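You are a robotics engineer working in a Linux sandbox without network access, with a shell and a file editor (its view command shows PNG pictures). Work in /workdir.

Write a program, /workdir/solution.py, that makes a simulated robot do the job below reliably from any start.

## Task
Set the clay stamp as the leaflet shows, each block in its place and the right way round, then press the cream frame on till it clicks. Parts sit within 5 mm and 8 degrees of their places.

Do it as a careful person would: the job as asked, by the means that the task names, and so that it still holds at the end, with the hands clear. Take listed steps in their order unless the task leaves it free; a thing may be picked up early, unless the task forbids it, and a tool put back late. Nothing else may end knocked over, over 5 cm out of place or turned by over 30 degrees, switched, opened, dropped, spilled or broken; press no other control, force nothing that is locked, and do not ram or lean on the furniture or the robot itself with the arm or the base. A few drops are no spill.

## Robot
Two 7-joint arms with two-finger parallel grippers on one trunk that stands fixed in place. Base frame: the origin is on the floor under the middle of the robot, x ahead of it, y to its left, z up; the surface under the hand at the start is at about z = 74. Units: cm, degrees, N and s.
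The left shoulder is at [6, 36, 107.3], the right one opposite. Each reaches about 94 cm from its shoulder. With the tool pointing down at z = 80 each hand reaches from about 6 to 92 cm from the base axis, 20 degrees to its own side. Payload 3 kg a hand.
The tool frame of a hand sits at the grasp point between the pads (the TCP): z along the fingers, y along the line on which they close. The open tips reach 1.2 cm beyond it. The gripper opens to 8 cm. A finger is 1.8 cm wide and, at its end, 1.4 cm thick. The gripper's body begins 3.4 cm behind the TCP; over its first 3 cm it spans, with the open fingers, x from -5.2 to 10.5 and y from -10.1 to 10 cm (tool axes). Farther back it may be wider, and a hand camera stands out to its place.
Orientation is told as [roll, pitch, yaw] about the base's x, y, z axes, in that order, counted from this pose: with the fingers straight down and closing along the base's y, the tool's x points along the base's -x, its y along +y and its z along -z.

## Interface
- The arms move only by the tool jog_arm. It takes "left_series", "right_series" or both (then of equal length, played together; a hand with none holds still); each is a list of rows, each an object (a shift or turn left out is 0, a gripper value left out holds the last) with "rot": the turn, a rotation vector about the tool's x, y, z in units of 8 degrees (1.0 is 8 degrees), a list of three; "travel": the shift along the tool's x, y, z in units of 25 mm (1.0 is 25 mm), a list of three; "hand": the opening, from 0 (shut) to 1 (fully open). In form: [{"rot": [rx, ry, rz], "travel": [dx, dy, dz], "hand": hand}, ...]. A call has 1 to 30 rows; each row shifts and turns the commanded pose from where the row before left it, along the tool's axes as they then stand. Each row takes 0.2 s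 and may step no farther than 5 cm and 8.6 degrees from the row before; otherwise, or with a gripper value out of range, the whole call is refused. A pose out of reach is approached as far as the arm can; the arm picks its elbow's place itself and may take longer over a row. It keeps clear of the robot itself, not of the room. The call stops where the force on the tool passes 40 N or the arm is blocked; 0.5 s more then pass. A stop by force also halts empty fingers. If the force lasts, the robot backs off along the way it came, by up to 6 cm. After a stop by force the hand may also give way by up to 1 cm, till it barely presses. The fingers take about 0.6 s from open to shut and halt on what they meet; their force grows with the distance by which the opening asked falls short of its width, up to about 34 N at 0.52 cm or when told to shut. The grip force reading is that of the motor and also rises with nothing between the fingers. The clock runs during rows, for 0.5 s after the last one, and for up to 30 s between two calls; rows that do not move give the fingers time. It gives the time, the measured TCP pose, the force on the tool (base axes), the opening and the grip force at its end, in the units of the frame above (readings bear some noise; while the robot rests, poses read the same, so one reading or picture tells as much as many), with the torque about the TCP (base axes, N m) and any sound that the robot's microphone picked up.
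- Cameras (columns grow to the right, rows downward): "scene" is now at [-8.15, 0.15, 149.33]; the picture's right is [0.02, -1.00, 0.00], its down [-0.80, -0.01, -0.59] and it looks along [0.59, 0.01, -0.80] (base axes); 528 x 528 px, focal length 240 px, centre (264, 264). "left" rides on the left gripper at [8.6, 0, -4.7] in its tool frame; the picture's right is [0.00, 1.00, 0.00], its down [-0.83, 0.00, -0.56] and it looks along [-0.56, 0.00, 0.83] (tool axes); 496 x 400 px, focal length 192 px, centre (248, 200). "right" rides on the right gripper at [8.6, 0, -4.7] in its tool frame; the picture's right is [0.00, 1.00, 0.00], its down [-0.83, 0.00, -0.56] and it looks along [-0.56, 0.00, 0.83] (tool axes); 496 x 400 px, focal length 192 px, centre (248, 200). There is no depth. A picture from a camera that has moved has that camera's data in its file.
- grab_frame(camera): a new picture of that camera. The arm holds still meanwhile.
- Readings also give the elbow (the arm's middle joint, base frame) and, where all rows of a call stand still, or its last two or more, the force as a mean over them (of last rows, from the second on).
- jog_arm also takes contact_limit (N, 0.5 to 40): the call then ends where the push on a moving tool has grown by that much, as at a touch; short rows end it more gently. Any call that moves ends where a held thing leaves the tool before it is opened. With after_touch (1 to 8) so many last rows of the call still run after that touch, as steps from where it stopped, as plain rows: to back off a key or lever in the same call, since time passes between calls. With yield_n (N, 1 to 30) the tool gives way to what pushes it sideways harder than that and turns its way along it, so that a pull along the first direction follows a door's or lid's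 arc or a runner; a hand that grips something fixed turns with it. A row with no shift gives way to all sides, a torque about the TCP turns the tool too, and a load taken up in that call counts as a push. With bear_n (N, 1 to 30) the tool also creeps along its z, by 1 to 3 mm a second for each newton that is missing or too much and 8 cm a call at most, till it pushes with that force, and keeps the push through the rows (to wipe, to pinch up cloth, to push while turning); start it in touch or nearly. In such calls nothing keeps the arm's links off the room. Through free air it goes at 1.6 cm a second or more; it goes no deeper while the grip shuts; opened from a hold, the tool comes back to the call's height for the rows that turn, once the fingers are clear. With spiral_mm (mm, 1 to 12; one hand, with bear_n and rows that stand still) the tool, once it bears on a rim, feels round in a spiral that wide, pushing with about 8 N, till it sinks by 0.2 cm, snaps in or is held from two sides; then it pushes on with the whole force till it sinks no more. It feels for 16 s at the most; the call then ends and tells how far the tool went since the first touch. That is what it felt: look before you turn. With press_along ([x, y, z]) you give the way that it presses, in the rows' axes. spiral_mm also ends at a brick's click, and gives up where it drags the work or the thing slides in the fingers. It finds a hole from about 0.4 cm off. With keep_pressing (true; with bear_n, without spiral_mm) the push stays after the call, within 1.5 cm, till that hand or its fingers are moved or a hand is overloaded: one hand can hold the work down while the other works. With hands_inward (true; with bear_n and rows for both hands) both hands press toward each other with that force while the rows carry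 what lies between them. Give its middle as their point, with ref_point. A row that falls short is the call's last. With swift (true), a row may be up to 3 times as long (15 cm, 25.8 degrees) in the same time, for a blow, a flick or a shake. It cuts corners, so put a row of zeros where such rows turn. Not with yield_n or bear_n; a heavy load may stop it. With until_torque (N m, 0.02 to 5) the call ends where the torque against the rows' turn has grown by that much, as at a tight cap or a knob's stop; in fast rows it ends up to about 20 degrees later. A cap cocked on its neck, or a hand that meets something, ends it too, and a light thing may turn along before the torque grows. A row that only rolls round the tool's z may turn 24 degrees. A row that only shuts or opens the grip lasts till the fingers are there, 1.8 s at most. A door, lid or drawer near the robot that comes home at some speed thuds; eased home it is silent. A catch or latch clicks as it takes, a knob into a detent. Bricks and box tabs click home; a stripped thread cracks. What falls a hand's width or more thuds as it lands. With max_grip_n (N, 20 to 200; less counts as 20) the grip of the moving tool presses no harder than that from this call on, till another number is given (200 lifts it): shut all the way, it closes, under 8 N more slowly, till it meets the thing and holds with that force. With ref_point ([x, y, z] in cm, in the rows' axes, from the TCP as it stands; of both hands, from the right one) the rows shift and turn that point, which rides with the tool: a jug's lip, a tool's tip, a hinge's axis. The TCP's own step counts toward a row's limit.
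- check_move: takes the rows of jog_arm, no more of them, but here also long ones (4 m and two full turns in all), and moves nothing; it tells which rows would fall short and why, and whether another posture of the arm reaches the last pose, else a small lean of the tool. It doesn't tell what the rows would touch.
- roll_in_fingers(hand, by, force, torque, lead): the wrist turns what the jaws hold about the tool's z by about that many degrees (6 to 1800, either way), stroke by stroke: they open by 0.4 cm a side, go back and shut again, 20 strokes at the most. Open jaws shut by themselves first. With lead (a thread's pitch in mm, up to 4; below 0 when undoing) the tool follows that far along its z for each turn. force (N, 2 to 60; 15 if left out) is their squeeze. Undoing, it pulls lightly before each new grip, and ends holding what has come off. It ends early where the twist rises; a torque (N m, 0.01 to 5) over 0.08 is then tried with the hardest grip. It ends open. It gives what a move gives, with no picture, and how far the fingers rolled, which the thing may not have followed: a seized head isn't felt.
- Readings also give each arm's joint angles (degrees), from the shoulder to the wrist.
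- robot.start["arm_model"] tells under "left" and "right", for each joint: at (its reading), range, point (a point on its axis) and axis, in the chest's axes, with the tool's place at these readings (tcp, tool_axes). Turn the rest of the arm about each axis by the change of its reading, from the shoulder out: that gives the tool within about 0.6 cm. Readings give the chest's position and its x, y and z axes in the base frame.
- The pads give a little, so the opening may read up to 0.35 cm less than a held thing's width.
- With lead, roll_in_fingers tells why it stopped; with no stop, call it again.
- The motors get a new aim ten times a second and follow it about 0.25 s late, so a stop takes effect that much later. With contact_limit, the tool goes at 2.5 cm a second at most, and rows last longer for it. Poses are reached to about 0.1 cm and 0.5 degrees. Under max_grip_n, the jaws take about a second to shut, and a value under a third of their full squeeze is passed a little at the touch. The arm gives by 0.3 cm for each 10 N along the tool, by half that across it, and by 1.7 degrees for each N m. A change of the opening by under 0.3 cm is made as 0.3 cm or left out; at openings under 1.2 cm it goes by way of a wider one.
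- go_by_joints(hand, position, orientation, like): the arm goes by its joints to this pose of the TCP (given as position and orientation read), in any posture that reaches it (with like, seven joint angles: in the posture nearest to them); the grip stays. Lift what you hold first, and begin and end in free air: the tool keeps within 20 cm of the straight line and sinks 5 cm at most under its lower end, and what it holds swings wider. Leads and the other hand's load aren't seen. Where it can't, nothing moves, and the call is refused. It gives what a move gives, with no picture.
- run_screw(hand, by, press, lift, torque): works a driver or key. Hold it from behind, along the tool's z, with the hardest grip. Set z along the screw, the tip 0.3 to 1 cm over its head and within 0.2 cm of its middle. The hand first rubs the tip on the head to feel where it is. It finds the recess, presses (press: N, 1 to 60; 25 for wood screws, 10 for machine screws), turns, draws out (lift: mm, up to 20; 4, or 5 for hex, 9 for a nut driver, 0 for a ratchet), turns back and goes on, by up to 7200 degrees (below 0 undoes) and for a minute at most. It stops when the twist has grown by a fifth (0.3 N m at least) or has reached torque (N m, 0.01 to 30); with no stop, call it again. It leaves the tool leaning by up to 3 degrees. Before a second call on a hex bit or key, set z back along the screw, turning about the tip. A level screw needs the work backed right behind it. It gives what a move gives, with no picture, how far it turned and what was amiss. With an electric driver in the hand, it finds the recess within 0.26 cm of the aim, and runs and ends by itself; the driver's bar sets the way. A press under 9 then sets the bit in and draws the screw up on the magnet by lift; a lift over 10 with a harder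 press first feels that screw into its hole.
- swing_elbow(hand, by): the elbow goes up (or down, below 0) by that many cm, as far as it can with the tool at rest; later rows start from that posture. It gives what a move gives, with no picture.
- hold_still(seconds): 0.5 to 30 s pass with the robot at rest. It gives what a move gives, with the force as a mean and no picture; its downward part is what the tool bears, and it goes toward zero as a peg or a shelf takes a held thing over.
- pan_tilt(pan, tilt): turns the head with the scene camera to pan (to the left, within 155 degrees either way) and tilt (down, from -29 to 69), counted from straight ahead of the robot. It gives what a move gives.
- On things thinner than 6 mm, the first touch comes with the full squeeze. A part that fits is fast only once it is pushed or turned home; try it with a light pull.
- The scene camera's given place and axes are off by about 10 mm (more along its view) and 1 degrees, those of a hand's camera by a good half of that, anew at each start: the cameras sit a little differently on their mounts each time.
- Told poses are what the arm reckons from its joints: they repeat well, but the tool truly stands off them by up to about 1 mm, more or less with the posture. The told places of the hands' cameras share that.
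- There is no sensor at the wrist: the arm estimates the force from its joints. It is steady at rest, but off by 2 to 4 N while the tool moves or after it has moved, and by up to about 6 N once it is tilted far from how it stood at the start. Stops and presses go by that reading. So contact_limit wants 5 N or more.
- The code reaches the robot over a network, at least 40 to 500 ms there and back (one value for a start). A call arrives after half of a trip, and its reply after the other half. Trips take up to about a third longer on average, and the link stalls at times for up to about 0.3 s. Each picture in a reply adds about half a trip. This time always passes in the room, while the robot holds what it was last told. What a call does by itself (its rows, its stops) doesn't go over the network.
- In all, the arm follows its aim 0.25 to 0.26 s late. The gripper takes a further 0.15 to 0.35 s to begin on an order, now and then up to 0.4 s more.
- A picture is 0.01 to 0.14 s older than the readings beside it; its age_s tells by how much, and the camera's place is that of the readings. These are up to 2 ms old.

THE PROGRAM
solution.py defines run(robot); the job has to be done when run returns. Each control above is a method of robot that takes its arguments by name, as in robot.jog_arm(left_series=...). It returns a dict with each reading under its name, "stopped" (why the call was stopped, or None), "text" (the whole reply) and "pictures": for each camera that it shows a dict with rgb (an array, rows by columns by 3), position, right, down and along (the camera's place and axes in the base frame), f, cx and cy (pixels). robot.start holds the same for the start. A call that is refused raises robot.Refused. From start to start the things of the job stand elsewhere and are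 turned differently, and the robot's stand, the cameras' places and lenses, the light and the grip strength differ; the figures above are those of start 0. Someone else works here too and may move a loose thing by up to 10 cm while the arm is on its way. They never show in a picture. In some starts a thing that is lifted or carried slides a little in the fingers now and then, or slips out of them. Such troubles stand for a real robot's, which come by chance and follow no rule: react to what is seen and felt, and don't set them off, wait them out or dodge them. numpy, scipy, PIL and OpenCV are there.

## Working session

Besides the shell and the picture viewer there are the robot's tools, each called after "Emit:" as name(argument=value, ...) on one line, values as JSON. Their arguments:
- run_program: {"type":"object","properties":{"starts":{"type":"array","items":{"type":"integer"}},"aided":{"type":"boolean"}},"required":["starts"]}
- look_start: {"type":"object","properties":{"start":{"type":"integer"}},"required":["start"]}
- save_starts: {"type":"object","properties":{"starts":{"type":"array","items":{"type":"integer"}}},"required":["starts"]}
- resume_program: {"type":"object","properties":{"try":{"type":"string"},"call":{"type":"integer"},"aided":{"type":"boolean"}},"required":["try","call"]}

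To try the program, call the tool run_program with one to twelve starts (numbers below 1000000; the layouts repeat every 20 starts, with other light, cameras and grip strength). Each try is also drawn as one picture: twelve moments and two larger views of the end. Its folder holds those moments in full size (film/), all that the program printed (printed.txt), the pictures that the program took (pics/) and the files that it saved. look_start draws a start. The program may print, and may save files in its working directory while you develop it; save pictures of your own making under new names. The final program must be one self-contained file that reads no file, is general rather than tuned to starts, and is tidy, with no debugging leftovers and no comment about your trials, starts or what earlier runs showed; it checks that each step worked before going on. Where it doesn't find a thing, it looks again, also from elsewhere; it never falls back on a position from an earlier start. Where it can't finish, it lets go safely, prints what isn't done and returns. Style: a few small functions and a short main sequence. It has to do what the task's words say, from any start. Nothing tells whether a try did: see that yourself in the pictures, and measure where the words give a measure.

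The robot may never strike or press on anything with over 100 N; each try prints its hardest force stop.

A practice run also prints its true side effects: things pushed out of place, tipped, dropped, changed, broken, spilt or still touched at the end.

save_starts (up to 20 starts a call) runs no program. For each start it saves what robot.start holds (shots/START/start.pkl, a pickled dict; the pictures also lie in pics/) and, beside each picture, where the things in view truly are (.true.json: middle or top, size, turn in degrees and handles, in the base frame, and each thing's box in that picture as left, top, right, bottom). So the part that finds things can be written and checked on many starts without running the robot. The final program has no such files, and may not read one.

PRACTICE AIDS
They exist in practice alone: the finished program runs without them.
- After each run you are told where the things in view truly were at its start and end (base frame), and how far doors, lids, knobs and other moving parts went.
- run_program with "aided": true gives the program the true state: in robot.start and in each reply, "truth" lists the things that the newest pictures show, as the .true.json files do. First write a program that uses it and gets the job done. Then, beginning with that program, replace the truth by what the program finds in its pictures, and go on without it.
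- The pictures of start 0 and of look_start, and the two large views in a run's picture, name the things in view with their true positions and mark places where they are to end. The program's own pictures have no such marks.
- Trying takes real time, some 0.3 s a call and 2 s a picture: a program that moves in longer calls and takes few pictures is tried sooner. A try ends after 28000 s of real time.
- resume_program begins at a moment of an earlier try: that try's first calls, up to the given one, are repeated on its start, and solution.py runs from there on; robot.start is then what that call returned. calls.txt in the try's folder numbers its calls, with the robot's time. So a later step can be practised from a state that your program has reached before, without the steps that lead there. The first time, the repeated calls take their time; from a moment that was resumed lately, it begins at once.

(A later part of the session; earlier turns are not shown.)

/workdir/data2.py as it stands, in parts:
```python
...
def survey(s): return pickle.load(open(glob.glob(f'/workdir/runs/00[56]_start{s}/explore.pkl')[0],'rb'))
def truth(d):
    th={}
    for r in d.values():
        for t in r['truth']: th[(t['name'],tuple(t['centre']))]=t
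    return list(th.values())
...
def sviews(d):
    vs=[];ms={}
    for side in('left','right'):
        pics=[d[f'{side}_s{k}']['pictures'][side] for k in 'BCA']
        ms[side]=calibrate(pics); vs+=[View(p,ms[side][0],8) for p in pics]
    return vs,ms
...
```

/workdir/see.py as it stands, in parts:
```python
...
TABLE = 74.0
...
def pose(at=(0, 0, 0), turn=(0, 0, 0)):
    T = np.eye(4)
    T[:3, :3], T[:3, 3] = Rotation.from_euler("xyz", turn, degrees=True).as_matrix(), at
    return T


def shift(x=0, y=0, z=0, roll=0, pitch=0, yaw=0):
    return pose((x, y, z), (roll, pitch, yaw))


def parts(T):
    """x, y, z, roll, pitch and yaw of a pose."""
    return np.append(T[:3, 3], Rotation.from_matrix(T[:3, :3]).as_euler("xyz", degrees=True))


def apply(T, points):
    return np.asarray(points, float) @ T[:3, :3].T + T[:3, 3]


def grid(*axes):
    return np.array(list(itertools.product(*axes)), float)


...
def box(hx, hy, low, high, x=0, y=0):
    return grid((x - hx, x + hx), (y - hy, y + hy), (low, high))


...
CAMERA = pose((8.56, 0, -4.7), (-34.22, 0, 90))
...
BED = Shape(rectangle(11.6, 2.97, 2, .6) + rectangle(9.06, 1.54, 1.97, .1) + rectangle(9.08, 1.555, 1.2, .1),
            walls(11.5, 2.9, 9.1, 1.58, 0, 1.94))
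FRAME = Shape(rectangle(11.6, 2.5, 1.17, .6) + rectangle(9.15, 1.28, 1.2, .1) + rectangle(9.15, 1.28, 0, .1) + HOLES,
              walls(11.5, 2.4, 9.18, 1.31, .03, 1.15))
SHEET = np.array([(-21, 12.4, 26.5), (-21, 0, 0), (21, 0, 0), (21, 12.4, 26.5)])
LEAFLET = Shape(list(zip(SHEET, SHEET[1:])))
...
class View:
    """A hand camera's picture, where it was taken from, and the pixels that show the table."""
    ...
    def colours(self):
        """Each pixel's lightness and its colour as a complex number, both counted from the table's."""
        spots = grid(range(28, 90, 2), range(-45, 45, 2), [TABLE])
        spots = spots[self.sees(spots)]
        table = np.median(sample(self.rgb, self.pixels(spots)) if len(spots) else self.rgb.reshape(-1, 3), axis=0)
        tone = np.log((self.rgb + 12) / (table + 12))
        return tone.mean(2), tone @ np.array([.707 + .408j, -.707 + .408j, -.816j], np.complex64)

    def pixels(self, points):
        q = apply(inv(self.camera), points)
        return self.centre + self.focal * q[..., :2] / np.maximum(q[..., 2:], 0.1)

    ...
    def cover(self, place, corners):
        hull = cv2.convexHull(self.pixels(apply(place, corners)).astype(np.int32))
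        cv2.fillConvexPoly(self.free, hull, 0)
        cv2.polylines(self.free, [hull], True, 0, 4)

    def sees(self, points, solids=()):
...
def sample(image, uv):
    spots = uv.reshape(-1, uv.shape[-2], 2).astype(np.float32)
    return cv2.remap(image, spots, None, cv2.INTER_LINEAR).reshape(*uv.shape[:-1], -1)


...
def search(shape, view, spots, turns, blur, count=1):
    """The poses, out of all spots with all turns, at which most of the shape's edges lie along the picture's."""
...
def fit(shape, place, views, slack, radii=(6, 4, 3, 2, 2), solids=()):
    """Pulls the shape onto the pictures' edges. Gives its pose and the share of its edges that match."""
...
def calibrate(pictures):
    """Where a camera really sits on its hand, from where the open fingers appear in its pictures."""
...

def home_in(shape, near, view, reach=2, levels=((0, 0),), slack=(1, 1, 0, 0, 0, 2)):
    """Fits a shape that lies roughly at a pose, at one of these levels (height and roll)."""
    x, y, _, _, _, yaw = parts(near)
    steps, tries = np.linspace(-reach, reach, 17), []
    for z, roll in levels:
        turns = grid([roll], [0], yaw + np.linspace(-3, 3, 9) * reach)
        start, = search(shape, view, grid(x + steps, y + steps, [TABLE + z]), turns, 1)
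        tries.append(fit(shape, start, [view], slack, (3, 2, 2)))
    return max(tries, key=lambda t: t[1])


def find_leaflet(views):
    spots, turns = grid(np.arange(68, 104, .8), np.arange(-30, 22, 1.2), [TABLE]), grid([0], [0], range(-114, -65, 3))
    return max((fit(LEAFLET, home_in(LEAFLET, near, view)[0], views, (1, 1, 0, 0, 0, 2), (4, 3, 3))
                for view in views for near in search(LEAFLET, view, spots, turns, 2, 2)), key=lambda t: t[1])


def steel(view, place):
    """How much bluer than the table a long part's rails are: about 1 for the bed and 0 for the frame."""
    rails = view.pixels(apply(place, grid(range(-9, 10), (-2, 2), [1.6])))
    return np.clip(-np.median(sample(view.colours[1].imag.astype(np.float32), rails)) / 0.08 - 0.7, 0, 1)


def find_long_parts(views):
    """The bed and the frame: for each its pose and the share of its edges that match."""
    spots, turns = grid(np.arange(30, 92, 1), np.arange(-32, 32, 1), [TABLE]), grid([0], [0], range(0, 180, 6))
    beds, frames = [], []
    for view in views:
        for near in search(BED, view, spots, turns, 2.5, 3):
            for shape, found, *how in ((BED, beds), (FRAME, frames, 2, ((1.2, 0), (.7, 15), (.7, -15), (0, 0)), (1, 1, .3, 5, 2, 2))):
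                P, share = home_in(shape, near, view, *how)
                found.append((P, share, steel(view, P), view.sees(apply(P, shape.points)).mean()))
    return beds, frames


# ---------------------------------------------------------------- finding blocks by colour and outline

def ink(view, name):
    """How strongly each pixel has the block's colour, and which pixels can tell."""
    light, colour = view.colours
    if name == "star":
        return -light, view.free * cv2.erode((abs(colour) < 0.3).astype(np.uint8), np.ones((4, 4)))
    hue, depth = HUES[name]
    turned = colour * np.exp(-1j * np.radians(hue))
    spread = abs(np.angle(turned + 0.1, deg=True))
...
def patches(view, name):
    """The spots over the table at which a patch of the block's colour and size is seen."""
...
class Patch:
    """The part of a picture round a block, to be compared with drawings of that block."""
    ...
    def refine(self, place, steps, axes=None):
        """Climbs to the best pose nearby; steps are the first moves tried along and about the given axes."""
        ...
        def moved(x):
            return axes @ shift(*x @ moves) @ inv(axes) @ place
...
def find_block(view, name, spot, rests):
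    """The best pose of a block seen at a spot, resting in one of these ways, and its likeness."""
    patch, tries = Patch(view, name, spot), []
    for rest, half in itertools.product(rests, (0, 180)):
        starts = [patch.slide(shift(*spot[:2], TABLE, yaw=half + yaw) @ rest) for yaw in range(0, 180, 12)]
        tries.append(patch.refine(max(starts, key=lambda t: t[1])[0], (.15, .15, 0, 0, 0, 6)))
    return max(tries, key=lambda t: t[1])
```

View /workdir/tmp/a.png

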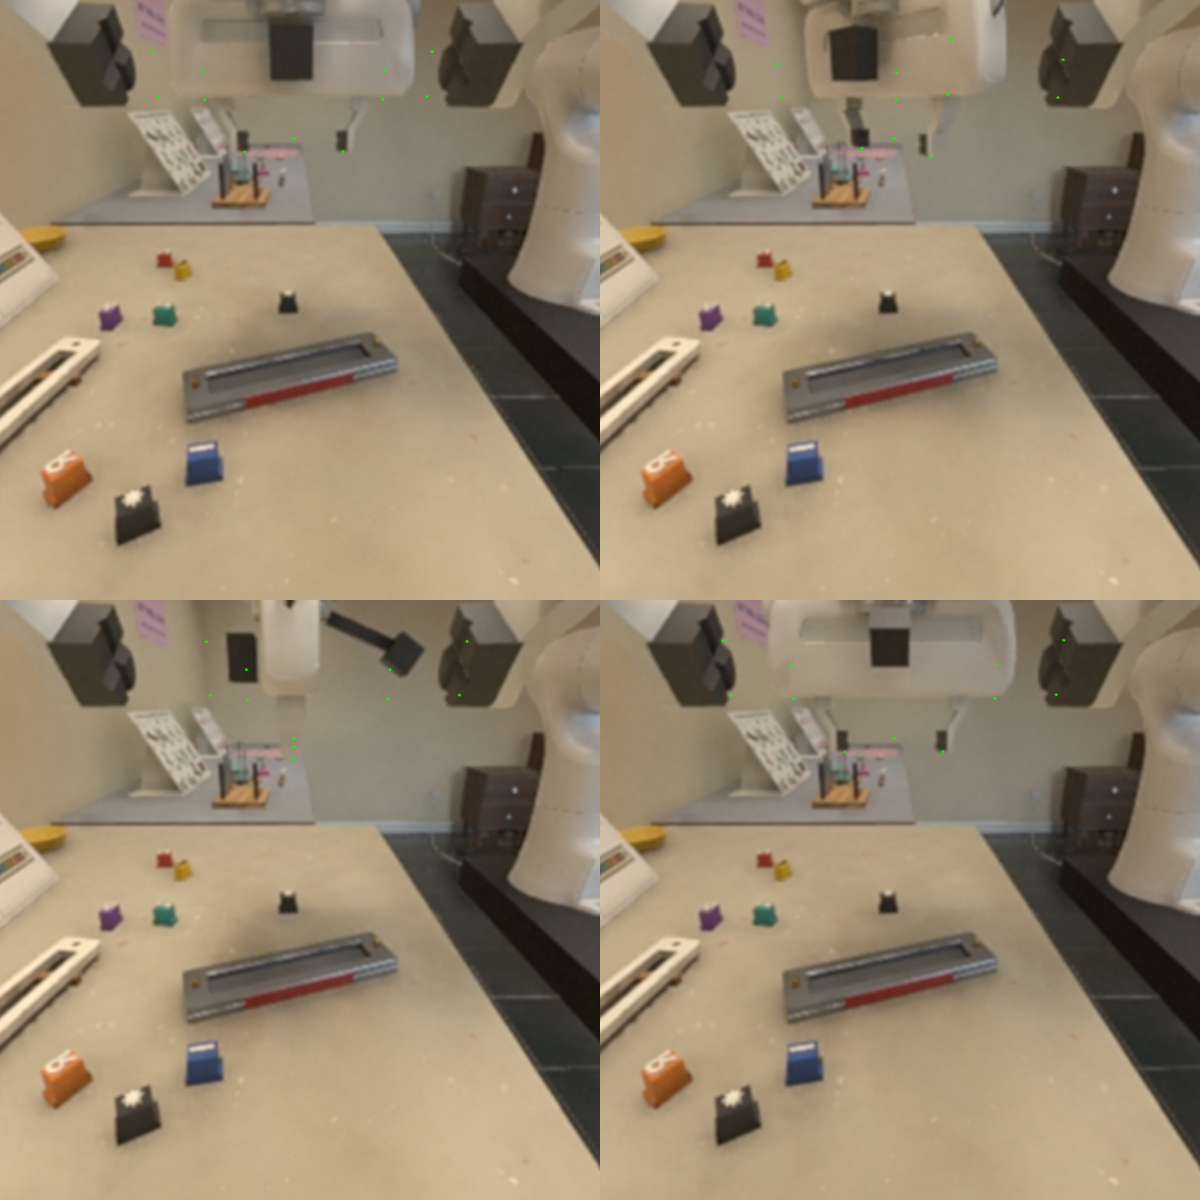

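```bash
cd /workdir && df -h . | tail -1; du -sh runs; ls runs/007_start0/pics; cat runs/007_start0/calls.txt; cat runs/004_start0/calls.txt | head -50; sed -n '/^def run/,$p' runs/004_start0/solution.py; python - <<'EOF'
import pickle
d=pickle.load(open('shots/0/start.pkl','rb'))
print(d.keys()); 
for j in d['arm_model']['left']['joints'] if 'joints' in d['arm_model']['left'] else d['arm_model']['left'].items(): print(j)
EOF
```

```text
/dev/vda        252G  1.9G   80G   3% /
404M	runs
000_left.json
000_left.png
000_right.json
000_right.png
000_scene.json
000_scene.png
006_left.json
006_left.png
008_left.json
008_left.png
011_left.json
011_left.png
013_left.json
013_left.png
1 0.8 s jog_arm
2 2.1 s jog_arm
3 5.8 s jog_arm
4 8.8 s jog_arm
5 8.8 s grab_frame
6 10.8 s jog_arm
7 10.9 s grab_frame
8 12.7 s jog_arm
9 12.7 s grab_frame
10 15.7 s jog_arm
11 15.7 s grab_frame
1 1.8 s jog_arm
2 4.7 s jog_arm
3 5.4 s jog_arm
4 6.2 s jog_arm
5 7.0 s jog_arm
6 7.7 s jog_arm
7 8.5 s jog_arm
8 9.3 s jog_arm
9 10.0 s jog_arm
10 10.8 s jog_arm
11 11.5 s jog_arm
12 12.3 s jog_arm
13 13.0 s jog_arm
14 13.8 s jog_arm
15 14.5 s jog_arm
16 14.6 s grab_frame
17 15.4 s jog_arm
18 16.3 s jog_arm
19 16.4 s grab_frame
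20 17.6 s jog_arm
21 17.6 s grab_frame
22 18.6 s jog_arm
23 18.6 s grab_frame
24 22.0 s jog_arm
25 22.8 s jog_arm
26 22.8 s grab_frame
27 23.7 s jog_arm
28 24.5 s jog_arm
29 24.5 s grab_frame
30 26.8 s jog_arm
31 26.9 s grab_frame
32 27.9 s hold_still
33 28.7 s jog_arm
34 29.8 s jog_arm
35 31.0 s jog_arm
36 32.1 s jog_arm
37 33.3 s jog_arm
38 34.4 s jog_arm
39 35.6 s jog_arm
40 36.7 s jog_arm
41 37.9 s jog_arm
42 39.0 s jog_arm
43 39.1 s grab_frame
44 40.7 s jog_arm
45 40.7 s grab_frame
46 41.7 s jog_arm
47 41.7 s grab_frame
def run(robot):
    L, R = Arm(robot, 'left'), Arm(robot, 'right')
    out = {}
    def snap(a, n):
        r = robot.grab_frame(camera=a.name); out[n] = r
        pickle.dump(out, open('explore.pkl', 'wb'))
    def show(t, r): print(t, r['right_position'], r['right_orientation'], r['right_force'], r['right_moment'], r['right_opening'], r['right_grip_force'], r['stopped'], r['time_s'], r.get('sound'))
    L.go([45, 45, 100], rpy(0, 0, 0))
    c = np.array([50.9, -28.1, 0])
    goy(R, c + [0, 0, 80], 94, hand=.45)
    for i in range(3): show('zero', R.jog([{}]))
    for i in range(4): goy(R, c + [0, 0, 80], 94)
    for i in range(4): show('step', R.jog([{'travel': [.02, 0, 0]}]))
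    for i in range(2): goy(R, c + [0, 0, 80], 94)
    snap(R, 'pre')
    goy(R, c + [0, 0, 76.3], 94); goy(R, c + [0, 0, 76.3], 94); snap(R, 'around')
    r = R.jog([{'hand': 0}]); show('grip', r); print(r['text']); snap(R, 'grip')
    goy(R, c + [0, 0, 81.5], 94); snap(R, 'lift')
    bed = np.array([50.1, -12.9, 0]); a, b = ax(-161)
    goy(R, bed + a * 7.6 + [0, 0, 81.5], -161);  goy(R, bed + a * 7.6 + [0, 0, 81.5], -161); snap(R, 'hover')
    goy(R, bed + a * 7.6 + [0, 0, 78.8], -161);  goy(R, bed + a * 7.6 + [0, 0, 78.8], -161); snap(R, 'low')
    r = goy(R, bed + a * 7.6 + [0, 0, 76.9], -161, step=.2, contact_limit=6); print(r['text']); snap(R, 'in')
    show('hold', R.take(robot.hold_still(seconds=.5)))
    show('up', R.jog([{'travel': [0, 0, -.1]}]))
    for i in range(10):
        show('slide', R.jog([{'travel': [-.04, 0, 0]}, {}, {}]))
        if np.linalg.norm(R.last['right_force'][:2]) > 9: break
    snap(R, 'slid')
    show('open', R.jog([{'hand': .4}])); snap(R, 'open')
    R.go(R.p + [0, 0, 5]); snap(R, 'after')
dict_keys(['stopped', 'text', 'time_s', 'left_position', 'left_orientation', 'left_force', 'left_moment', 'left_opening', 'left_grip_force', 'left_joint angles', 'left_elbow', 'right_position', 'right_orientation', 'right_force', 'right_moment', 'right_opening', 'right_grip_force', 'right_joint angles', 'right_elbow', 'chest position', 'chest axes', 'head pan, tilt', 'pictures', 'arm_model'])
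('at', [12.87, -11.03, 5.99, 137.21, 1.46, 53.88, 17.9])
('range', [[-164.0, 164.0], [-99.0, 99.0], [-164.0, 164.0], [6.0, 174.0], [-164.0, 164.0], [-33.0, 179.0], [-209.0, 119.0]])
('point', [[6.0, 36.0, 0.0], [6.0, 36.0, 0.0], [0.1, 37.35, 31.02], [7.76, 34.71, 32.59], [41.81, 23.49, 16.54], [41.81, 23.49, 16.54], [50.17, 20.79, 5.83]])
('axis', [[0.0, 0.0, -1.0], [0.2228, 0.9749, 0.0], [0.1866, -0.0426, -0.9815], [0.3214, 0.9467, 0.02], [-0.7675, 0.2481, 0.5911], [0.3072, 0.9517, -0.0005], [0.0019, -0.0001, 1.0]])
('slides', [False, False, False, False, False, False, False])
('tcp', [50.15, 20.79, -4.17])
('tool_axes', [[-1.0, -0.0002, 0.0019], [-0.0002, 1.0, 0.0001], [-0.0019, 0.0001, -1.0]])
```

```bash
cd /workdir
ls runs/003_start0/pics | head -80 | tr '\n' ' '
```

```text
000_left.json 000_left.png 000_right.json 000_right.png 000_scene.json 000_scene.png 004_right.json 004_right.png 008_right.json 008_right.png 012_right.json 012_right.png 017_right.json 017_right.png 021_right.json 021_right.png 024_right.json 024_right.png 028_right.json 028_right.png 031_right.json 031_right.png 035_right.json 035_right.png 040_right.json 040_right.png 045_right.json 045_right.png 050_right.json 050_right.png 054_right.json 054_right.png 058_right.json 058_right.png 061_right.json 061_right.png 065_right.json 065_right.png 070_right.json 070_right.png 074_right.json 074_right.png 077_right.json 077_right.png 081_right.json 081_right.png 085_right.json 085_right.png 088_right.json 088_right.png 092_right.json 092_right.png 095_right.json 095_right.png 099_right.json 099_right.png 104_right.json 104_right.png 107_right.json 107_right.png 111_right.json 111_right.png 114_right.json 114_right.png 118_right.json 118_right.png 121_right.json 121_right.png 126_right.json 126_right.png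 129_right.json 129_right.png 133_right.json 133_right.png 136_right.json 136_right.png 139_right.json 139_right.png 144_right.json 144_right.png 
```

```bash
cd /workdir && cat > v2.py <<'EOF'
from data2 import *
import os
os.makedirs('tmp/cache',exist_ok=True)
for s in range(20):
    d=survey(s); f=f'tmp/cache/ms{s}.pkl'
    if not os.path.exists(f): pickle.dump(sviews(d)[1],open(f,'wb'))
    ms=pickle.load(open(f,'rb')); vs=[View(d[f'{side}_s{k}']['pictures'][side],ms[side][0],8) for side in('left','right') for k in 'BCA']
    t=[t for t in truth(d) if 'bed' in t['name']][0]; P=fit(BED,shift(*t['centre'][:2],74,yaw=t['yaw']),vs,(1,1,0,0,0,2))[0]
    line=''
    for side in(-1,1):
        for v in vs:
            pts=apply(P,grid(range(-5,6),[3*side],[1.5])); c=apply(inv(P),v.camera[:3,3]); px=norm(v.pixels(apply(P,(0,3*side,2)))-v.pixels(apply(P,(0,3*side,1))))
            if c[1]*side>3 and v.sees(pts).mean()>.6:
                col=v.colours[1]; uv=v.pixels(pts[v.sees(pts)]); z=np.median(sample(col.real.astype(np.float32),uv))+1j*np.median(sample(col.imag.astype(np.float32),uv))
                line+=' %.2f/%.0f(%.0f)'%(abs(z),np.angle(z,deg=True),np.degrees(np.arctan2(c[1]*side-3,c[2])))
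        line+=' |'
    print(s,line)
EOF
OMP_NUM_THREADS=1 python v2.py
```

```text
0  0.64/24(41) 0.66/25(36) 0.69/26(38) | 0.12/-104(6) 0.07/-107(10) |
1  0.68/29(37) 0.46/24(23) 0.71/28(33) 0.07/-35(3) 0.17/6(8) | 0.01/-21(4) |
2  0.60/34(20) | 0.07/-101(3) |
3  0.74/33(38) 0.72/31(33) 0.65/30(33) | 0.03/-90(11) 0.04/-103(16) |
4  0.09/-43(7) | 0.03/-109(38) |
5  | 0.04/-106(16) 0.04/-109(12) 0.03/-109(15) 0.05/-106(11) |
6  0.53/32(13) | 0.03/-109(19) |
7  0.76/34(34) 0.76/32(30) 0.76/33(28) | 0.01/-105(19) 0.05/-115(22) 0.03/-101(7) |
8  0.22/17(12) 0.50/31(14) | 0.05/-103(39) 0.06/-100(37) 0.04/-102(36) |
9  0.10/-48(2) | 0.02/-88(8) 0.02/-96(9) 0.06/-105(24) 0.11/-110(4) 0.05/-105(20) |
10  | 0.02/-91(24) 0.04/-100(5) 0.04/-103(27) 0.08/-106(34) 0.06/-101(16) 0.05/-109(33) |
11  0.11/15(8) | 0.11/-109(11) |
12  0.12/16(6) 0.19/27(8) | 0.06/-114(41) 0.06/-115(39) 0.04/-105(38) |
13  0.37/22(12) | 0.00/-108(13) |
14  0.10/-41(13) 0.28/19(29) 0.11/-88(14) | 0.08/-103(20) 0.11/-103(2) |
15  0.65/32(28) | 0.04/-114(26) |
16  0.49/29(27) 0.70/33(32) 0.68/32(22) | 0.03/-109(24) 0.06/-109(17) 0.04/-88(13) |
17  0.59/33(23) | 0.05/-107(2) 0.01/-109(20) |
18  0.75/33(42) 0.76/33(44) 0.76/33(42) 0.06/-62(1) | 0.06/-106(7) 0.10/-107(1) |
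19  0.75/32(32) | 0.07/-106(21) |
```

```bash
cd /workdir && python - <<'EOF'
s=open('see.py').read()
a=s.index('def find_long_parts'); b=s.index('# ---------------------------------------------------------------- finding blocks')
s=s[:a]+'''def find_long_parts(views):
    """The poses of the bed and the frame, each still open to a half turn."""
    spots, turns = grid(np.arange(30, 92, 1), np.arange(-32, 32, 1), [TABLE]), grid([0], [0], range(0, 180, 6))
    beds, frames = [], []
    for view in views:
        for near in search(BED, view, spots, turns, 2.5, 3):
            for shape, found, tint, how in ((BED, beds, 0.2, ()), (FRAME, frames, -0.2, (2, FRAME_LEVELS, FRAME_SLACK))):
                place, share = home_in(shape, near, view, *how)
                found.append((share * view.sees(apply(place, shape.points)).mean() + tint * steel(view, place), place))
    return [max(found, key=lambda t: t[0])[1] for found in (beds, frames)]


def stripe_side(view, bed):
    """The bed's pose turned so that the red stripe is on its -y wall, told from a view of either wall."""
    side = np.sign(apply(inv(bed), view.camera[:3, 3])[1])
    wall = view.pixels(apply(bed, grid(range(-5, 6), [3 * side], [1.5])))
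    red = np.median(sample(view.colours[1].real.astype(np.float32), wall)) > 0.22
    return bed if red == (side < 0) else bed @ shift(yaw=180)


'''+s[b:]
s=s.replace('''SHEET = np.array''','''FRAME_LEVELS = ((1.2, 0), (.7, 15), (.7, -15), (0, 0))
FLAT_SLACK, FRAME_SLACK = (1, 1, 0, 0, 0, 2), (1, 1, .3, 5, 2, 2)
SHEET = np.array''',1)
s=s.replace('slack=(1, 1, 0, 0, 0, 2)','slack=FLAT_SLACK').replace('views, (1, 1, 0, 0, 0, 2), (4, 3, 3)','views, FLAT_SLACK, (4, 3, 3)')
open('see.py','w').write(s)
EOF
cat > act.py <<'EOF'
from see import *  # dev
def note(*a, **k): pass  # dev


# ---------------------------------------------------------------- the arms

DOWN = np.diag([-1.0, 1, -1, 1])
HAND = np.vstack([grid((-2.2, 2.2), np.linspace(-10.1, 10.1, 15), [-3.4]), grid((-5.2, 9), (-1.7, 0, 1.7), [-4.6]),
                  box(.1, 1.6, -7, -6, x=10.5), box(3, 10.3, -10, -6)])
FINGER = np.vstack([grid((-.93, 0, .93), (0, .7, 1.4), (1.2, 0)), grid((-1, 0, 1), (1.6, 2.6), [-2])])


class Trouble(Exception):
    """A step did not work out."""


def raised(T, by):
    return shift(z=by) @ T


def heading(T):
    return np.degrees(np.arctan2(-T[0, 1], T[1, 1]))


def wrap(angle):
    return (angle + 180) % 360 - 180


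def apart(A, B):
    """The distance and the angle between two poses."""
    return norm(A[:3, 3] - B[:3, 3]), np.degrees(Rotation.from_matrix(A[:3, :3].T @ B[:3, :3]).magnitude())


def clearance(points, solids):
    """How far the points stay outside all these solids."""
    return min(np.maximum(corners.min(0) - local, local - corners.max(0)).max(1).min()
               for place, boxes in solids for local in [apply(inv(place), points)] for corners in boxes)


class Arm:
    def __init__(self, robot, name, side):
        self.robot, self.name, self.side, self.reading = robot, name, side, robot.start
        self.shoulder = np.array([6, 36 * side, 107.3])
        self.home = shift(40, 42 * side, 100) @ DOWN
        self.aim, self.mount, self.load = self.tool(), None, None

    def read(self, key):
        return self.reading[f"{self.name}_{key}"]

    def tool(self):
        return pose(self.read("position"), self.read("orientation")) @ DOWN

    def twist(self, T):
        """How far the last joint stands from the middle of its range."""
        x, y, _ = T[:3, 3] - self.shoulder
        return wrap(heading(T) - np.degrees(np.arctan2(y, x)) + 45 * self.side)

    def strain(self, T):
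        """A cost for holding the tool at this pose; infinite if it is out of reach."""
        wrist = apply(T, (0, 0, -20.7)) - self.shoulder
        along = wrist @ T[:3, 2]
        stretch, twist = np.hypot(along, np.sqrt(wrist @ wrist - along ** 2) - 8.8), abs(self.twist(T))
        if stretch > 70.3 or twist > 157:
            return np.inf
        return max(stretch - 64, 0) / 4 + max(twist - 120, 0) / 40 + np.degrees(np.arccos(min(-T[2, 2], 1))) / 8

    def way(self, goals, step=4.5):
        """Poses from the present aim through the goals, turning the way round that the wrist allows."""
        poses = [self.aim]
        for goal in goals:
            start = poses[-1]
            turn = self.twist(goal) - self.twist(start)
            turn += wrap(heading(goal) - heading(start) - turn)
            rest = Rotation.from_matrix((shift(yaw=turn) @ start)[:3, :3].T @ goal[:3, :3]).as_rotvec()
            count = int(max(apart(start, goal)[0] / step, (abs(turn) + np.degrees(norm(rest))) / 8)) + 1
            for t in np.arange(1, count + 1) / count:
                T = shift(yaw=turn * t) @ start
                T[:3, :3] = T[:3, :3] @ Rotation.from_rotvec(rest * t).as_matrix()
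                T[:3, 3] = start[:3, 3] + t * (goal[:3, 3] - start[:3, 3])
                poses.append(T)
        return poses

    def jog(self, rows, **how):
        self.reading = self.robot.jog_arm(**{f"{self.name}_series": rows}, **how)
        return not self.reading["stopped"]

    def move(self, *goals, step=4.5, opening=None, **how):
        """Moves through the goals. Tells whether it got there; only a guarded move may end short."""
        poses = self.way(goals, step)
        rows = [{"travel": (d[:3, 3] / 2.5).tolist(),
                 "rot": (Rotation.from_matrix(d[:3, :3]).as_rotvec(degrees=True) / 8).tolist()}
                for d in (inv(a) @ b for a, b in zip(poses, poses[1:]))]
        if opening:
            rows[0]["hand"] = opening / 8
        arrived = all(self.jog(rows[i:i + 30], **how) for i in range(0, len(rows), 30))
        distance, angle = apart(self.tool(), poses[-1])
        note("move", self.name, parts(poses[-1] @ DOWN), "err", parts(inv(poses[-1]) @ self.tool()), "F", self.read("force"), self.read("opening"), self.read("joint angles"), self.reading["stopped"], self.reading.get("sound"))  # dev
        arrived = arrived and distance < 1 and angle < 4
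        self.aim = poses[-1] if arrived else self.tool()
        if not arrived and not how:
            raise Trouble(self.reading["stopped"] or "the hand fell short of its aim")
        return arrived

    def fingers(self, opening):
        self.jog([{"hand": opening / 8}])
        note("fingers", self.read("opening"), self.read("grip_force"), self.read("force"), self.reading["stopped"], self.reading.get("sound"))  # dev
        return self.read("opening")

    def picture(self):
        return self.robot.grab_frame(camera=self.name)["pictures"][self.name]

    def look(self):
        view = View(self.picture(), self.mount, self.read("opening"))
        note("look", self.name, "tool-aim", parts(inv(self.aim) @ view.tool), "tool-reading", parts(inv(self.tool()) @ view.tool), view=view)  # dev
        self.aim = view.tool
        return view


# ---------------------------------------------------------------- what is known of the table

WORD = ["star", "O", "V", "I", "T", "A", "E", "R", "C", "star"]
ORDER = [9, 8, 7, 6, 5, 0, 1, 2, 3, 4]
SLOTS = [shift(x=np.sign(k - 4.5) * (8.19 - 1.77 * min(k, 9 - k)) if k != 4 else -.89, z=1.2) for k in range(10)]
BLOCK_BOX, BED_BOX, FRAME_BOX = box(.89, 1.5, 0, 3.15), box(11.6, 3, 0, 2), box(11.6, 2.5, 0, 1.2)
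UPRIGHT = [np.eye(4)]
TIPPED = [shift(z=z, roll=roll, pitch=pitch) @ shift(z=-1.5) for z, roll, pitch in ((.89, 0, 90), (1.37, 98.5, 0), (1.65, 180, 0))]
LOOKOUTS = [(50, 22, 103, 25), (66, 20, 102, 10), (58, 12, 98, -10)]


class Thing:
    """A loose part: its name, its pose and the box round it."""

    def __init__(self, name, place):
        self.name, self.place, self.box = name, place, FRAME_BOX if name == "frame" else BLOCK_BOX


class Scene:
    def __init__(self, robot):
        self.arms = [Arm(robot, "left", 1), Arm(robot, "right", -1)]
        self.leaflet = self.bed = self.frame = None
        self.blocks, self.filled = [], set()
        self.dice = np.random.default_rng(0)

    def backdrop(self):
        return [(self.leaflet @ shift(roll=-25.1), [box(21, 4, 0, 29.3, y=4)])] if self.leaflet is not None else []

    def stamp(self):
        return [(self.bed, [BED_BOX]), *((self.bed @ SLOTS[k], [BLOCK_BOX]) for k in self.filled)]

    def solids(self, but):
        return self.backdrop() + self.stamp() + [(t.place, [t.box]) for t in (self.frame, *self.blocks) if t is not but]

    def travel(self, arm, goal, opening=None):
        """Takes a hand to a pose in free air, round the leaflet and with the other hand out of the way."""
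        for other in self.arms:
            if other is not arm and goal is not arm.home and apart(other.aim, other.home)[0] > 2:
                self.travel(other, other.home, 8)
        outline = HAND if arm.load is None else np.vstack([HAND, apply(inv(arm.grip), arm.load.box)])
        goals = [goal]
        if self.backdrop() and min(clearance(apply(T, outline), self.backdrop()) for T in arm.way(goals, 2)) < 0.2:
            goals = [shift(x=min(58 - T[0, 3], 0)) @ T for T in (arm.aim, goal)] + goals
        arm.move(*goals, opening=opening)

    def look_from(self, poses, opening=8):
        """A view from whichever of these poses a hand takes most easily."""
        cost, arm, T = min(((arm.strain(T) + apart(arm.aim, T)[0] / 100, arm, T) for arm in self.arms for T in poses
                            if clearance(apply(T, HAND), self.backdrop()) > 0.5), key=lambda t: t[0], default=[np.inf] * 3)
        if cost == np.inf:
            raise Trouble("no hand can get a look")
        self.travel(arm, T, opening)
        return arm.look()

    def look_across(self, place):
        """A view of a long part from its side."""
        x, y, _, _, _, yaw = parts(place)
        return self.look_from([shift(x, y, TABLE + 10, yaw=yaw + turn) @ shift(x=-back, pitch=tilt) @ DOWN
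                               for turn in (90, -90) for back, tilt in ((4, 0), (7, -20))])

    def hide_long_parts(self, view):
        view.cover(self.leaflet, SHEET)
        view.cover(self.frame.place, FRAME_BOX)
        for place, (corners,) in self.stamp():
            view.cover(place, corners)

    def survey(self):
        """Looks over the whole table and finds everything afresh."""
        views = []
        for arm in self.arms:
            pictures = []
            for x, y, z, pitch in LOOKOUTS + self.dice.uniform(-2, 2, (3, 4)):
                self.travel(arm, shift(x, y * arm.side, z, pitch=pitch) @ DOWN, 8)
                pictures.append(arm.picture())
            if arm.mount is None:
                arm.mount, share = calibrate(pictures)
                note("mount", parts(inv(CAMERA) @ arm.mount), share, **{arm.name + "_mount": arm.mount})  # dev
            views += [View(picture, arm.mount, 8) for picture in pictures]
        self.leaflet, share = find_leaflet(views)
        note("leaflet", parts(self.leaflet), share)  # dev
        for view in views:
            view.cover(self.leaflet, SHEET)
        bed, frame = find_long_parts(views)
        self.frame = Thing("frame", fit(FRAME, frame, views, FRAME_SLACK)[0])
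        view = self.look_across(bed)
        self.bed = stripe_side(view, self.refit_bed(view, bed))
        note("bed", parts(self.bed), "frame", parts(self.frame.place))  # dev
        for view in views:
            self.hide_long_parts(view)
        wanted = [WORD[k] for k in ORDER if k not in self.filled]
        self.blocks = [Thing(name, place) for name in dict.fromkeys(wanted)
                       for place in locate(views, name)[:wanted.count(name)]]
        note("blocks", *[x for b in self.blocks for x in (b.name, parts(b.place)[[0, 1, 5]])])  # dev

    def refit_bed(self, view, near):
        row = [(near @ SLOTS[k], [BLOCK_BOX]) for k in self.filled]
        bed, share = fit(BED, near, [view], FLAT_SLACK, solids=row)
        note("refit bed", parts(inv(near) @ bed), share)  # dev
        if share < 0.4:
            raise Trouble("the bed is not where it was")
        return bed


def locate(views, name):
    """The poses at which the views show a block of this kind, the surest first."""
    sightings = [find_block(view, name, spot, UPRIGHT) for view in views for spot in patches(view, name)]
    found = []
    for place, likeness in sorted(sightings, key=lambda t: -t[1]):
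        if all(apart(place, other)[0] > 2 for _, other in found):
            found.append((sum(max(t[1] - 0.3, 0) for t in sightings if apart(place, t[0])[0] <= 2), place))
    note("locate", name, *[(round(s, 2), parts(p)[:2].round()) for s, p in found if s > 0])  # dev
    return [place for score, place in sorted(found, key=lambda t: -t[0]) if score > 0.1]


# ---------------------------------------------------------------- choosing a grip

class Grip:
    """A way to hold a thing: the tool's pose on it, the width held and the opening to come down with."""

    def __init__(self, at, yaw, pitch, width, final, cost=0):
        self.tool = pose(at, (0, pitch, yaw)) @ DOWN
        self.width, self.opening, self.final, self.cost = width, width + (2 if width > 4 else 1.2), final, cost
        self.fingers = np.vstack([(FINGER + (0, self.opening / 2, 0)) * (1, side, 1) for side in (-1, 1)])


def tips(pitch):
    """How far under the TCP the fingers reach when the tool leans."""
    return 1.2 * np.cos(np.radians(pitch)) + 0.93 * abs(np.sin(np.radians(pitch)))


def block_grips(ahead):
    """Grips on a block that is to be slid this way along its x; the fingers stay behind its leading face."""
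    for yaw, pitch in itertools.product((0, 90, 180, 270), (0, 15, -15, 30, -30)):
        across_y = yaw % 180 == 0
        yield Grip((-ahead * across_y * (0.2 + 0.012 * abs(pitch)), 0, 1.1 + tips(pitch)), yaw, pitch,
                   2.4 if across_y else 1.77, across_y)


def frame_grips():
    for yaw, along, pitch in itertools.product((0, 180), (1.5, 4, -2), (0, 12, -12, 25, -25)):
        for y, width in ((0, 5), (1.89, 1.22), (-1.89, 1.22)):
            yield Grip((along if yaw else -along, y, 0.15 + tips(pitch)), yaw, pitch, width, y == 0, abs(along - 1.5) / 2)


def grip_cost(scene, arm, thing, grip, place, solids):
    """The cost of holding a thing so at this pose; infinite if the hand can't be there."""
    T = place @ grip.tool
    cost = arm.strain(T) + grip.cost
    if cost < np.inf:
        hand, fingers = apply(T, HAND), apply(T, grip.fingers)
        room = min(clearance(hand, solids) - 0.4, hand[:, 2].min() - TABLE - 0.4, clearance(fingers, solids) + 0.05)
        cost = cost + 0.2 / (room + 0.1) if room > 0 and fingers[:, 2].min() > TABLE else np.inf
    return cost + apart(arm.aim, T)[0] / 200 + abs(arm.twist(T) - arm.twist(arm.aim)) / 600


def free_spots(scene, thing):
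    """Poses on the bare table, within easy reach, at which a thing can be set down; the nearest first."""
    solids, yaw = scene.solids(thing), parts(thing.place)[5]
    outline = grid(*(np.linspace(a, b, int(b - a) + 2) for a, b in zip(thing.box[0, :2], thing.box[-1, :2])), [1])
    spots = [shift(x, y, TABLE, yaw=yaw + turn) for x, y, turn in grid(range(42, 72, 4), range(-32, 33, 4), range(0, 360, 45))]
    spots.sort(key=lambda T: np.dot(apart(T, thing.place), (1, 0.1)))
    return (T for T in spots if clearance(apply(T, outline), solids) > 3.5)


def plan(scene, thing, grips, goal):
    """The arm, the grip and the thing's pose for the next move, and where to: the goal or else a better spot."""
    solids = scene.solids(thing)
    places = [thing.place @ shift(yaw=yaw) for yaw in ((0, 180) if thing.name in ("frame", "star", "O", "I") else (0,))]
    picks = [(grip_cost(scene, arm, thing, grip, place, solids), arm, grip, place)
             for arm in scene.arms for grip in grips for place in places]
    picks = sorted((pick for pick in picks if pick[0] < np.inf), key=lambda t: t[0])
    direct = [(cost + grip_cost(scene, arm, thing, grip, goal, scene.backdrop()), arm, grip, place, goal)
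              for cost, arm, grip, place in picks if grip.final]
    best = min(direct, key=lambda t: t[0], default=[np.inf])
    if best[0] < np.inf:
        return best[1:]
    for _, arm, grip, place in picks:
        for spot in itertools.islice(free_spots(scene, thing), 60):
            spot = spot @ inv(thing.place) @ place
            if grip_cost(scene, arm, thing, grip, spot, solids) < np.inf:
                return arm, grip, place, spot
    raise Trouble(f"no hand can take the {thing.name}")
EOF
cat > v3.py <<'EOF'
from data2 import *
from act import *
import act
class R: start=pickle.load(open('shots/0/start.pkl','rb'))
for s in range(20):
    d=survey(s); th=truth(d); g=lambda n:[t for t in th if n in t['name']][0]
    P=lambda t,z=74:shift(*t['centre'][:2],z,yaw=t['yaw'])
    sc=Scene(R); sc.leaflet=P(g('stamp leaf'))@shift(y=-9.65); sc.bed=P(g('bed')); t=g('keeper'); sc.frame=Thing('frame',P(t,t['centre'][2]-.6))
    sc.blocks=[Thing('A',P(t)) for t in th if 'block' in t['name']]
    line=''; t0=time.time()
    for b in sc.blocks:
        o=set()
        for k,fl in ((9,0),(0,180)):
            b.place=b.place@shift(yaw=fl); goal=sc.bed@SLOTS[k]
            try:
                arm,grip,place,to=plan(sc,b,list(block_grips(1)),goal); tilt=round(np.degrees(np.arccos(-grip.tool[2,2])))
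                if to is not goal: o.add(f'R{tilt}')
                elif tilt: o.add(f'D{tilt}')
            except Trouble: o.add('X')
        if o: line+=f' {b.place[:2,3].round()}{o}'
    sc.blocks=[]; sc.filled=set(range(10)); goal=sc.bed@shift(z=2)
    try:
        arm,grip,place,to=plan(sc,sc.frame,list(frame_grips()),goal); line+=f' | frame {"D" if to is goal else "R"} {parts(grip.tool@DOWN)[[0,1,4,5]].round(1)} {arm.strain(place@grip.tool):.1f}'
    except Trouble: line+=' | frame X'
    print(s,line,'%.1f'%(time.time()-t0))
EOF
OMP_NUM_THREADS=1 python v3.py
```

```text
0  [84. 10.]{'R15'} | frame D [  1.5   0.    0.  180. ] 1.2 0.4
1  [88. 12.]{'X'} [ 69. -19.]{'R0'} | frame D [  1.5   0.    0.  180. ] 1.0 0.3
2  | frame D [  1.5   0.    0.  180. ] 0.9 0.4
3  | frame D [  1.5   0.    0.  180. ] 1.5 0.3
4  [ 75. -10.]{'D30', 'D15'} | frame D [  1.5   0.    0.  180. ] 0.0 0.4
5  [ 67. -36.]{'R0'} [76. 22.]{'R0'} [ 49. -12.]{'R0'} [48. 32.]{'R0'} | frame D [-1.5  0.   0.   0. ] 0.0 0.6
6  [ 69. -41.]{'R0'} [78. 12.]{'R0'} [ 68. -35.]{'R0'} [ 60. -35.]{'R0'} | frame D [-1.5  0.   0.   0. ] 0.0 0.5
7  | frame R [-1.5 -1.9  0.   0. ] 1.5 0.3
8  | frame D [ -4.   0. -25.   0.] 4.5 0.3
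9  [ 70. -28.]{'R0'} | frame D [  1.5   0.    0.  180. ] 0.6 0.4
10  [78. 10.]{'R0'} [63. 21.]{'R0'} [76. 20.]{'R0', 'D30'} | frame D [ -1.5   0.  -12.    0. ] 3.0 0.4
11  [ 50. -27.]{'R0'} | frame D [  1.5   0.    0.  180. ] 0.0 0.4
12  [81. 13.]{'D15'} | frame R [ -1.5   1.9 -12.    0. ] 3.1 0.3
13  | frame D [-1.5  0.   0.   0. ] 0.0 0.4
14  | frame D [-1.5  0.   0.   0. ] 0.0 0.4
15  | frame D [-1.5  0.   0.   0. ] 0.0 0.4
16  | frame R [ -1.5  -1.9 -12.    0. ] 2.2 0.4
17  [71. 20.]{'R0'} [52. 29.]{'R0'} [39. 32.]{'R0'} | frame D [-1.5  0.   0.   0. ] 0.0 0.5
18  [71. 14.]{'D15'} [63. 25.]{'D15'} | frame D [  1.5   0.    0.  180. ] 1.2 0.3
19  [75. 13.]{'R0'} | frame D [  1.5   0.    0.  180. ] 0.0 0.4
```

```bash
cd /workdir && cat > v4.py <<'EOF'
from data2 import *
from act import *
class R: start=pickle.load(open('shots/0/start.pkl','rb'))
s=1
d=survey(s); th=truth(d); g=lambda n:[t for t in th if n in t['name']][0]
P=lambda t,z=74:shift(*t['centre'][:2],z,yaw=t['yaw'])
sc=Scene(R); sc.leaflet=P(g('stamp leaf'))@shift(y=-9.65); print(parts(sc.leaflet), apply(sc.leaflet,SHEET))
arm=sc.arms[0]; b=shift(87.5,11.8,74,yaw=23)
for yaw in (0,90,180,270):
  for pitch in (0,15,-15,30,-30,40,-40,50,-50):
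    G=Grip((0,0,1.1+tips(pitch)),yaw,pitch,2.4,True); T=b@G.tool
    wrist = apply(T, (0, 0, -20.7)) - arm.shoulder; along = wrist @ T[:3, 2]
    st=np.hypot(along, np.sqrt(wrist @ wrist - along ** 2) - 8.8)
    if st<74: print(yaw,pitch,round(st,1),round(arm.twist(T)),clearance(apply(T,HAND),sc.backdrop()).round(1),(apply(T,HAND)[:,2].min()-74).round(1))
EOF
python v4.py
```

```text
[  87.23  -15.56   74.      0.      0.   -101.  ] [[103.41   2.69 100.5 ]
 [ 91.23   5.06  74.  ]
 [ 83.22 -36.17  74.  ]
 [ 95.39 -38.54 100.5 ]]
0 -15 73.4 85 1.1 4.6
0 -30 70.8 85 2.0 2.1
0 -40 69.7 85 2.6 0.4
0 -50 69.1 85 3.0 -1.7
90 30 71.9 175 5.1 4.0
90 40 71.0 175 6.3 2.8
90 50 70.5 175 7.3 1.6
180 15 73.4 -95 1.1 5.2
180 30 70.8 -95 2.0 4.0
180 40 69.7 -95 2.6 2.8
180 50 69.1 -95 3.0 1.6
270 -30 71.9 -5 6.0 2.1
270 -40 71.0 -5 6.7 0.4
270 -50 70.5 -5 7.3 -1.7
```

```bash
cd /workdir && sed -i 's/(0, 15, -15, 30, -30)):/(0, 15, -15, 30, -30, 42, -42)):/' act.py && cat > job.py <<'EOF'
from act import *  # dev


# ---------------------------------------------------------------- handling the parts

HOVER = 5.6


def sight(scene, arm, thing):
    """Looks at a thing from above and takes its exact pose, even if it has been moved."""
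    view = arm.look()
    if thing is scene.frame:
        thing.place, share = home_in(FRAME, thing.place, view, 1, FRAME_LEVELS, FRAME_SLACK)
        note("sight frame", parts(thing.place), share)  # dev
        if share < 0.45:
            raise Trouble("the frame is not where it was")
        return
    scene.hide_long_parts(view)
    for spot in sorted(patches(view, thing.name), key=lambda spot: norm(spot - thing.place[:3, 3])):
        place, likeness = find_block(view, thing.name, spot, UPRIGHT)
        note("sight", thing.name, parts(place)[[0, 1, 5]], "from", parts(thing.place)[[0, 1, 5]], likeness)  # dev
        if likeness > 0.6:
            thing.place = place
            return
    raise Trouble(f"the {thing.name} block is not where it was")


def take(scene, thing, grips, goal):
    """Grips a thing and lifts it. Gives the arm and the pose that the thing can be brought to."""
    seen_by = None
    for _ in range(5):
        arm, grip, place, to = plan(scene, thing, grips, goal)
        hover = raised(place @ grip.tool, HOVER)
        note("plan", thing.name, arm.name, parts(grip.tool @ DOWN), "direct" if to is goal else parts(to))  # dev
        if arm is seen_by and np.all(np.less(apart(arm.aim, hover), (2, 25))):
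            break
        scene.travel(arm, hover, grip.opening)
        sight(scene, arm, thing)
        seen_by = arm
    else:
        raise Trouble(f"no steady view of the {thing.name}")
    arm.move(raised(hover, -1.5), opening=grip.opening)
    if not arm.move(place @ grip.tool, step=0.5, contact_limit=9):
        raise Trouble(f"the fingers met something at the {thing.name}")
    if abs(arm.fingers(0) + 0.1 - grip.width) > 0.3:
        raise Trouble(f"the fingers missed the {thing.name}")
    arm.load, arm.grip, arm.width = thing, inv(grip.tool), arm.read("opening")
    arm.grip = grip.tool
    arm.move(hover, step=2)
    return arm, to


def check_hold(arm):
    """Looks at what the hand holds and notes how it sits in the fingers."""
    if abs(arm.read("opening") - arm.width) > 0.3:
        raise Trouble(f"the {arm.load.name} left the fingers")
    view = arm.look()
    place = view.tool @ inv(arm.grip)
    if arm.load.name == "frame":
        place, match = fit(FRAME, place, [view], (1, .1, .3, .5, 2, .3), (10, 6, 4, 3, 2))
    else:
        place, match = Patch(view, arm.load.name, apply(place, (0, 0, 1.5))).refine(place, (.15, 0, .15, 0, 4, 0), view.tool)
    note("hold", arm.load.name, parts(arm.grip @ inv(view.tool) @ place), match)  # dev
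    if match < 0.4:
        raise Trouble(f"the {arm.load.name} has shifted in the fingers")
    view.cover(place, arm.load.box)
    return view


def release(arm):
    arm.load = None
    arm.fingers(arm.width + 1)
    arm.move(raised(arm.aim, HOVER), step=2)


def set_down(scene, arm, spot):
    scene.travel(arm, raised(spot @ arm.grip, HOVER))
    check_hold(arm)
    arm.move(raised(spot @ arm.grip, 1.2), step=2)
    arm.move(raised(spot @ arm.grip, 0.05), step=0.25, contact_limit=7)
    arm.load.place = arm.aim @ inv(arm.grip)
    release(arm)


def fetch(scene, thing, grips, goal):
    """Gets a thing into a hand that can bring it to the goal, by way of a better spot if need be."""
    for _ in range(4):
        arm, to = take(scene, thing, grips, goal)
        if to is goal:
            return arm
        set_down(scene, arm, to)
    raise Trouble(f"found no grip to place the {thing.name} with")


def set_block(scene, k):
    """Lowers a block into the channel a little short of its place, then slides it up to its neighbour."""
    ahead = np.sign(k - 4.5) * (k != ORDER[-1])
    block = next((block for block in scene.blocks if block.name == WORD[k]), None)
    if block is None:
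        raise Trouble(f"the {WORD[k]} block was not found")
    entry = SLOTS[k] @ shift(x=-0.55 * ahead, z=0.15)
    arm = fetch(scene, block, list(block_grips(ahead)), scene.bed @ entry)
    scene.travel(arm, raised(scene.bed @ entry @ arm.grip, 4.2))
    scene.bed = scene.refit_bed(check_hold(arm), scene.bed)
    goal = scene.bed @ entry @ arm.grip
    arm.move(raised(goal, 3.6))
    if not arm.move(goal, step=0.3, contact_limit=8) and arm.aim[2, 3] > goal[2, 3] + 0.25:
        raise Trouble(f"the {block.name} block did not go into the channel")
    if ahead:
        arm.move(scene.bed @ entry @ shift(x=0.7 * ahead) @ arm.grip, step=0.25)
        arm.move(scene.bed @ entry @ shift(x=0.55 * ahead) @ arm.grip)
    release(arm)
    scene.blocks.remove(block)
    scene.filled.add(k)
    arm.look()  # dev


def set_frame(scene):
    """Lowers the frame over the blocks on to the pins and presses it home."""
    seat = shift(z=2)
    arm = fetch(scene, scene.frame, list(frame_grips()), scene.bed @ seat)
    side = -np.sign(scene.bed[0, 1])
    scene.travel(arm, scene.bed @ seat @ shift(y=7.5 * side, z=3.5) @ arm.grip)
    scene.bed = scene.refit_bed(check_hold(arm), scene.bed)
    goal = scene.bed @ seat @ arm.grip
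    arm.move(raised(goal, 3.5), raised(goal, 2.7), step=2)
    arm.look()  # dev
    arm.move(raised(goal, 2.7))
    arm.move(goal, step=0.2, contact_limit=8)
    arm.look()  # dev
    arm.jog([{}] * 15, bear_n=30)
    note("press", arm.reading["text"], arm.tool()[2, 3] - goal[2, 3])  # dev
    arm.aim = arm.tool()
    arm.look()  # dev
    release(arm)
    scene.look_across(scene.bed)  # dev


def let_go(scene):
    for arm in scene.arms:
        arm.move(raised(arm.aim, max(TABLE + 8.5 - arm.aim[2, 3], 0)), step=2)
        if arm.load and abs(arm.read("opening") - arm.width) < 0.3:
            spot = next(T for T in free_spots(scene, arm.load) if arm.strain(T @ arm.grip) < np.inf)
            set_down(scene, arm, spot)
        arm.load = None
        arm.look()  # dev


def run(robot):
    scene = Scene(robot)
    for _ in range(3):
        try:
            scene.survey()
            for k in ORDER:
                if k not in scene.filled:
                    set_block(scene, k)
            scene.look_across(scene.bed)
            set_frame(scene)
            break
        except Trouble as trouble:
            print(trouble)
            note("TROUBLE", trouble)  # dev
            let_go(scene)
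    for arm in scene.arms:
        scene.travel(arm, arm.home, 8)
EOF
cat > devtail.py <<'EOF'


# ================================================================ development recorder
import pickle as _pickle, time as _time, traceback as _traceback
np.set_printoptions(suppress=True, linewidth=250, precision=2)
_calls, _notes, _log = [], [], None


def note(*a, view=None, **k):
    if _log:
        text = " ".join(f"{x:.2f}" if isinstance(x, (float, np.floating)) else str(x) for x in a)
        _log.write(f"[{len(_calls)}] {text}\n"); _log.flush()
        _notes.append((len(_calls), a, k))


class _Recorder:
    def __init__(self, robot):
        self._robot, self.start, self.Refused = robot, robot.start, robot.Refused

    def __getattr__(self, name):
        def call(**k):
            try:
                reply = getattr(self._robot, name)(**k)
            except self.Refused as e:
                _calls.append((name, k, str(e))); raise
            keep = dict(reply)
            keep["pictures"] = {c: dict(p, rgb=cv2.imencode(".png", np.asarray(p["rgb"], np.uint8))[1]) for c, p in (reply.get("pictures") or {}).items()}
            _calls.append((name, k, keep))
            return reply
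        return call


_run = run


def run(robot):
    global _log
    _log = open("log.txt", "w"); t0 = _time.process_time()
    try:
        _run(_Recorder(robot))
    except Exception:
        note(_traceback.format_exc()); print(_traceback.format_exc()[-400:])
    finally:
        note("cpu", _time.process_time() - t0)
        _pickle.dump(dict(start={k: v for k, v in robot.start.items() if k != "pictures"}, calls=_calls, notes=[(n, [x if not isinstance(x, Exception) else str(x) for x in a], k) for n, a, k in _notes]), open("record.pkl", "wb"))
EOF
cat > build.py <<'EOF'
import sys, re
dev = 'final' not in sys.argv
out = []
for f in ('see.py', 'act.py', 'job.py'):
    for line in open(f).read().splitlines():
        if line.endswith('# dev') and (not dev or line.startswith(('from ', 'def note'))): continue
        out.append(line)
text = '\n'.join(out) + '\n' + (open('devtail.py').read() if dev else '')
open('solution.py', 'w').write(text); compile(text, 'solution.py', 'exec'); print(len(text.splitlines()), 'lines', 'dev' if dev else 'final')
EOF
python build.py
```

```text
890 lines dev
```

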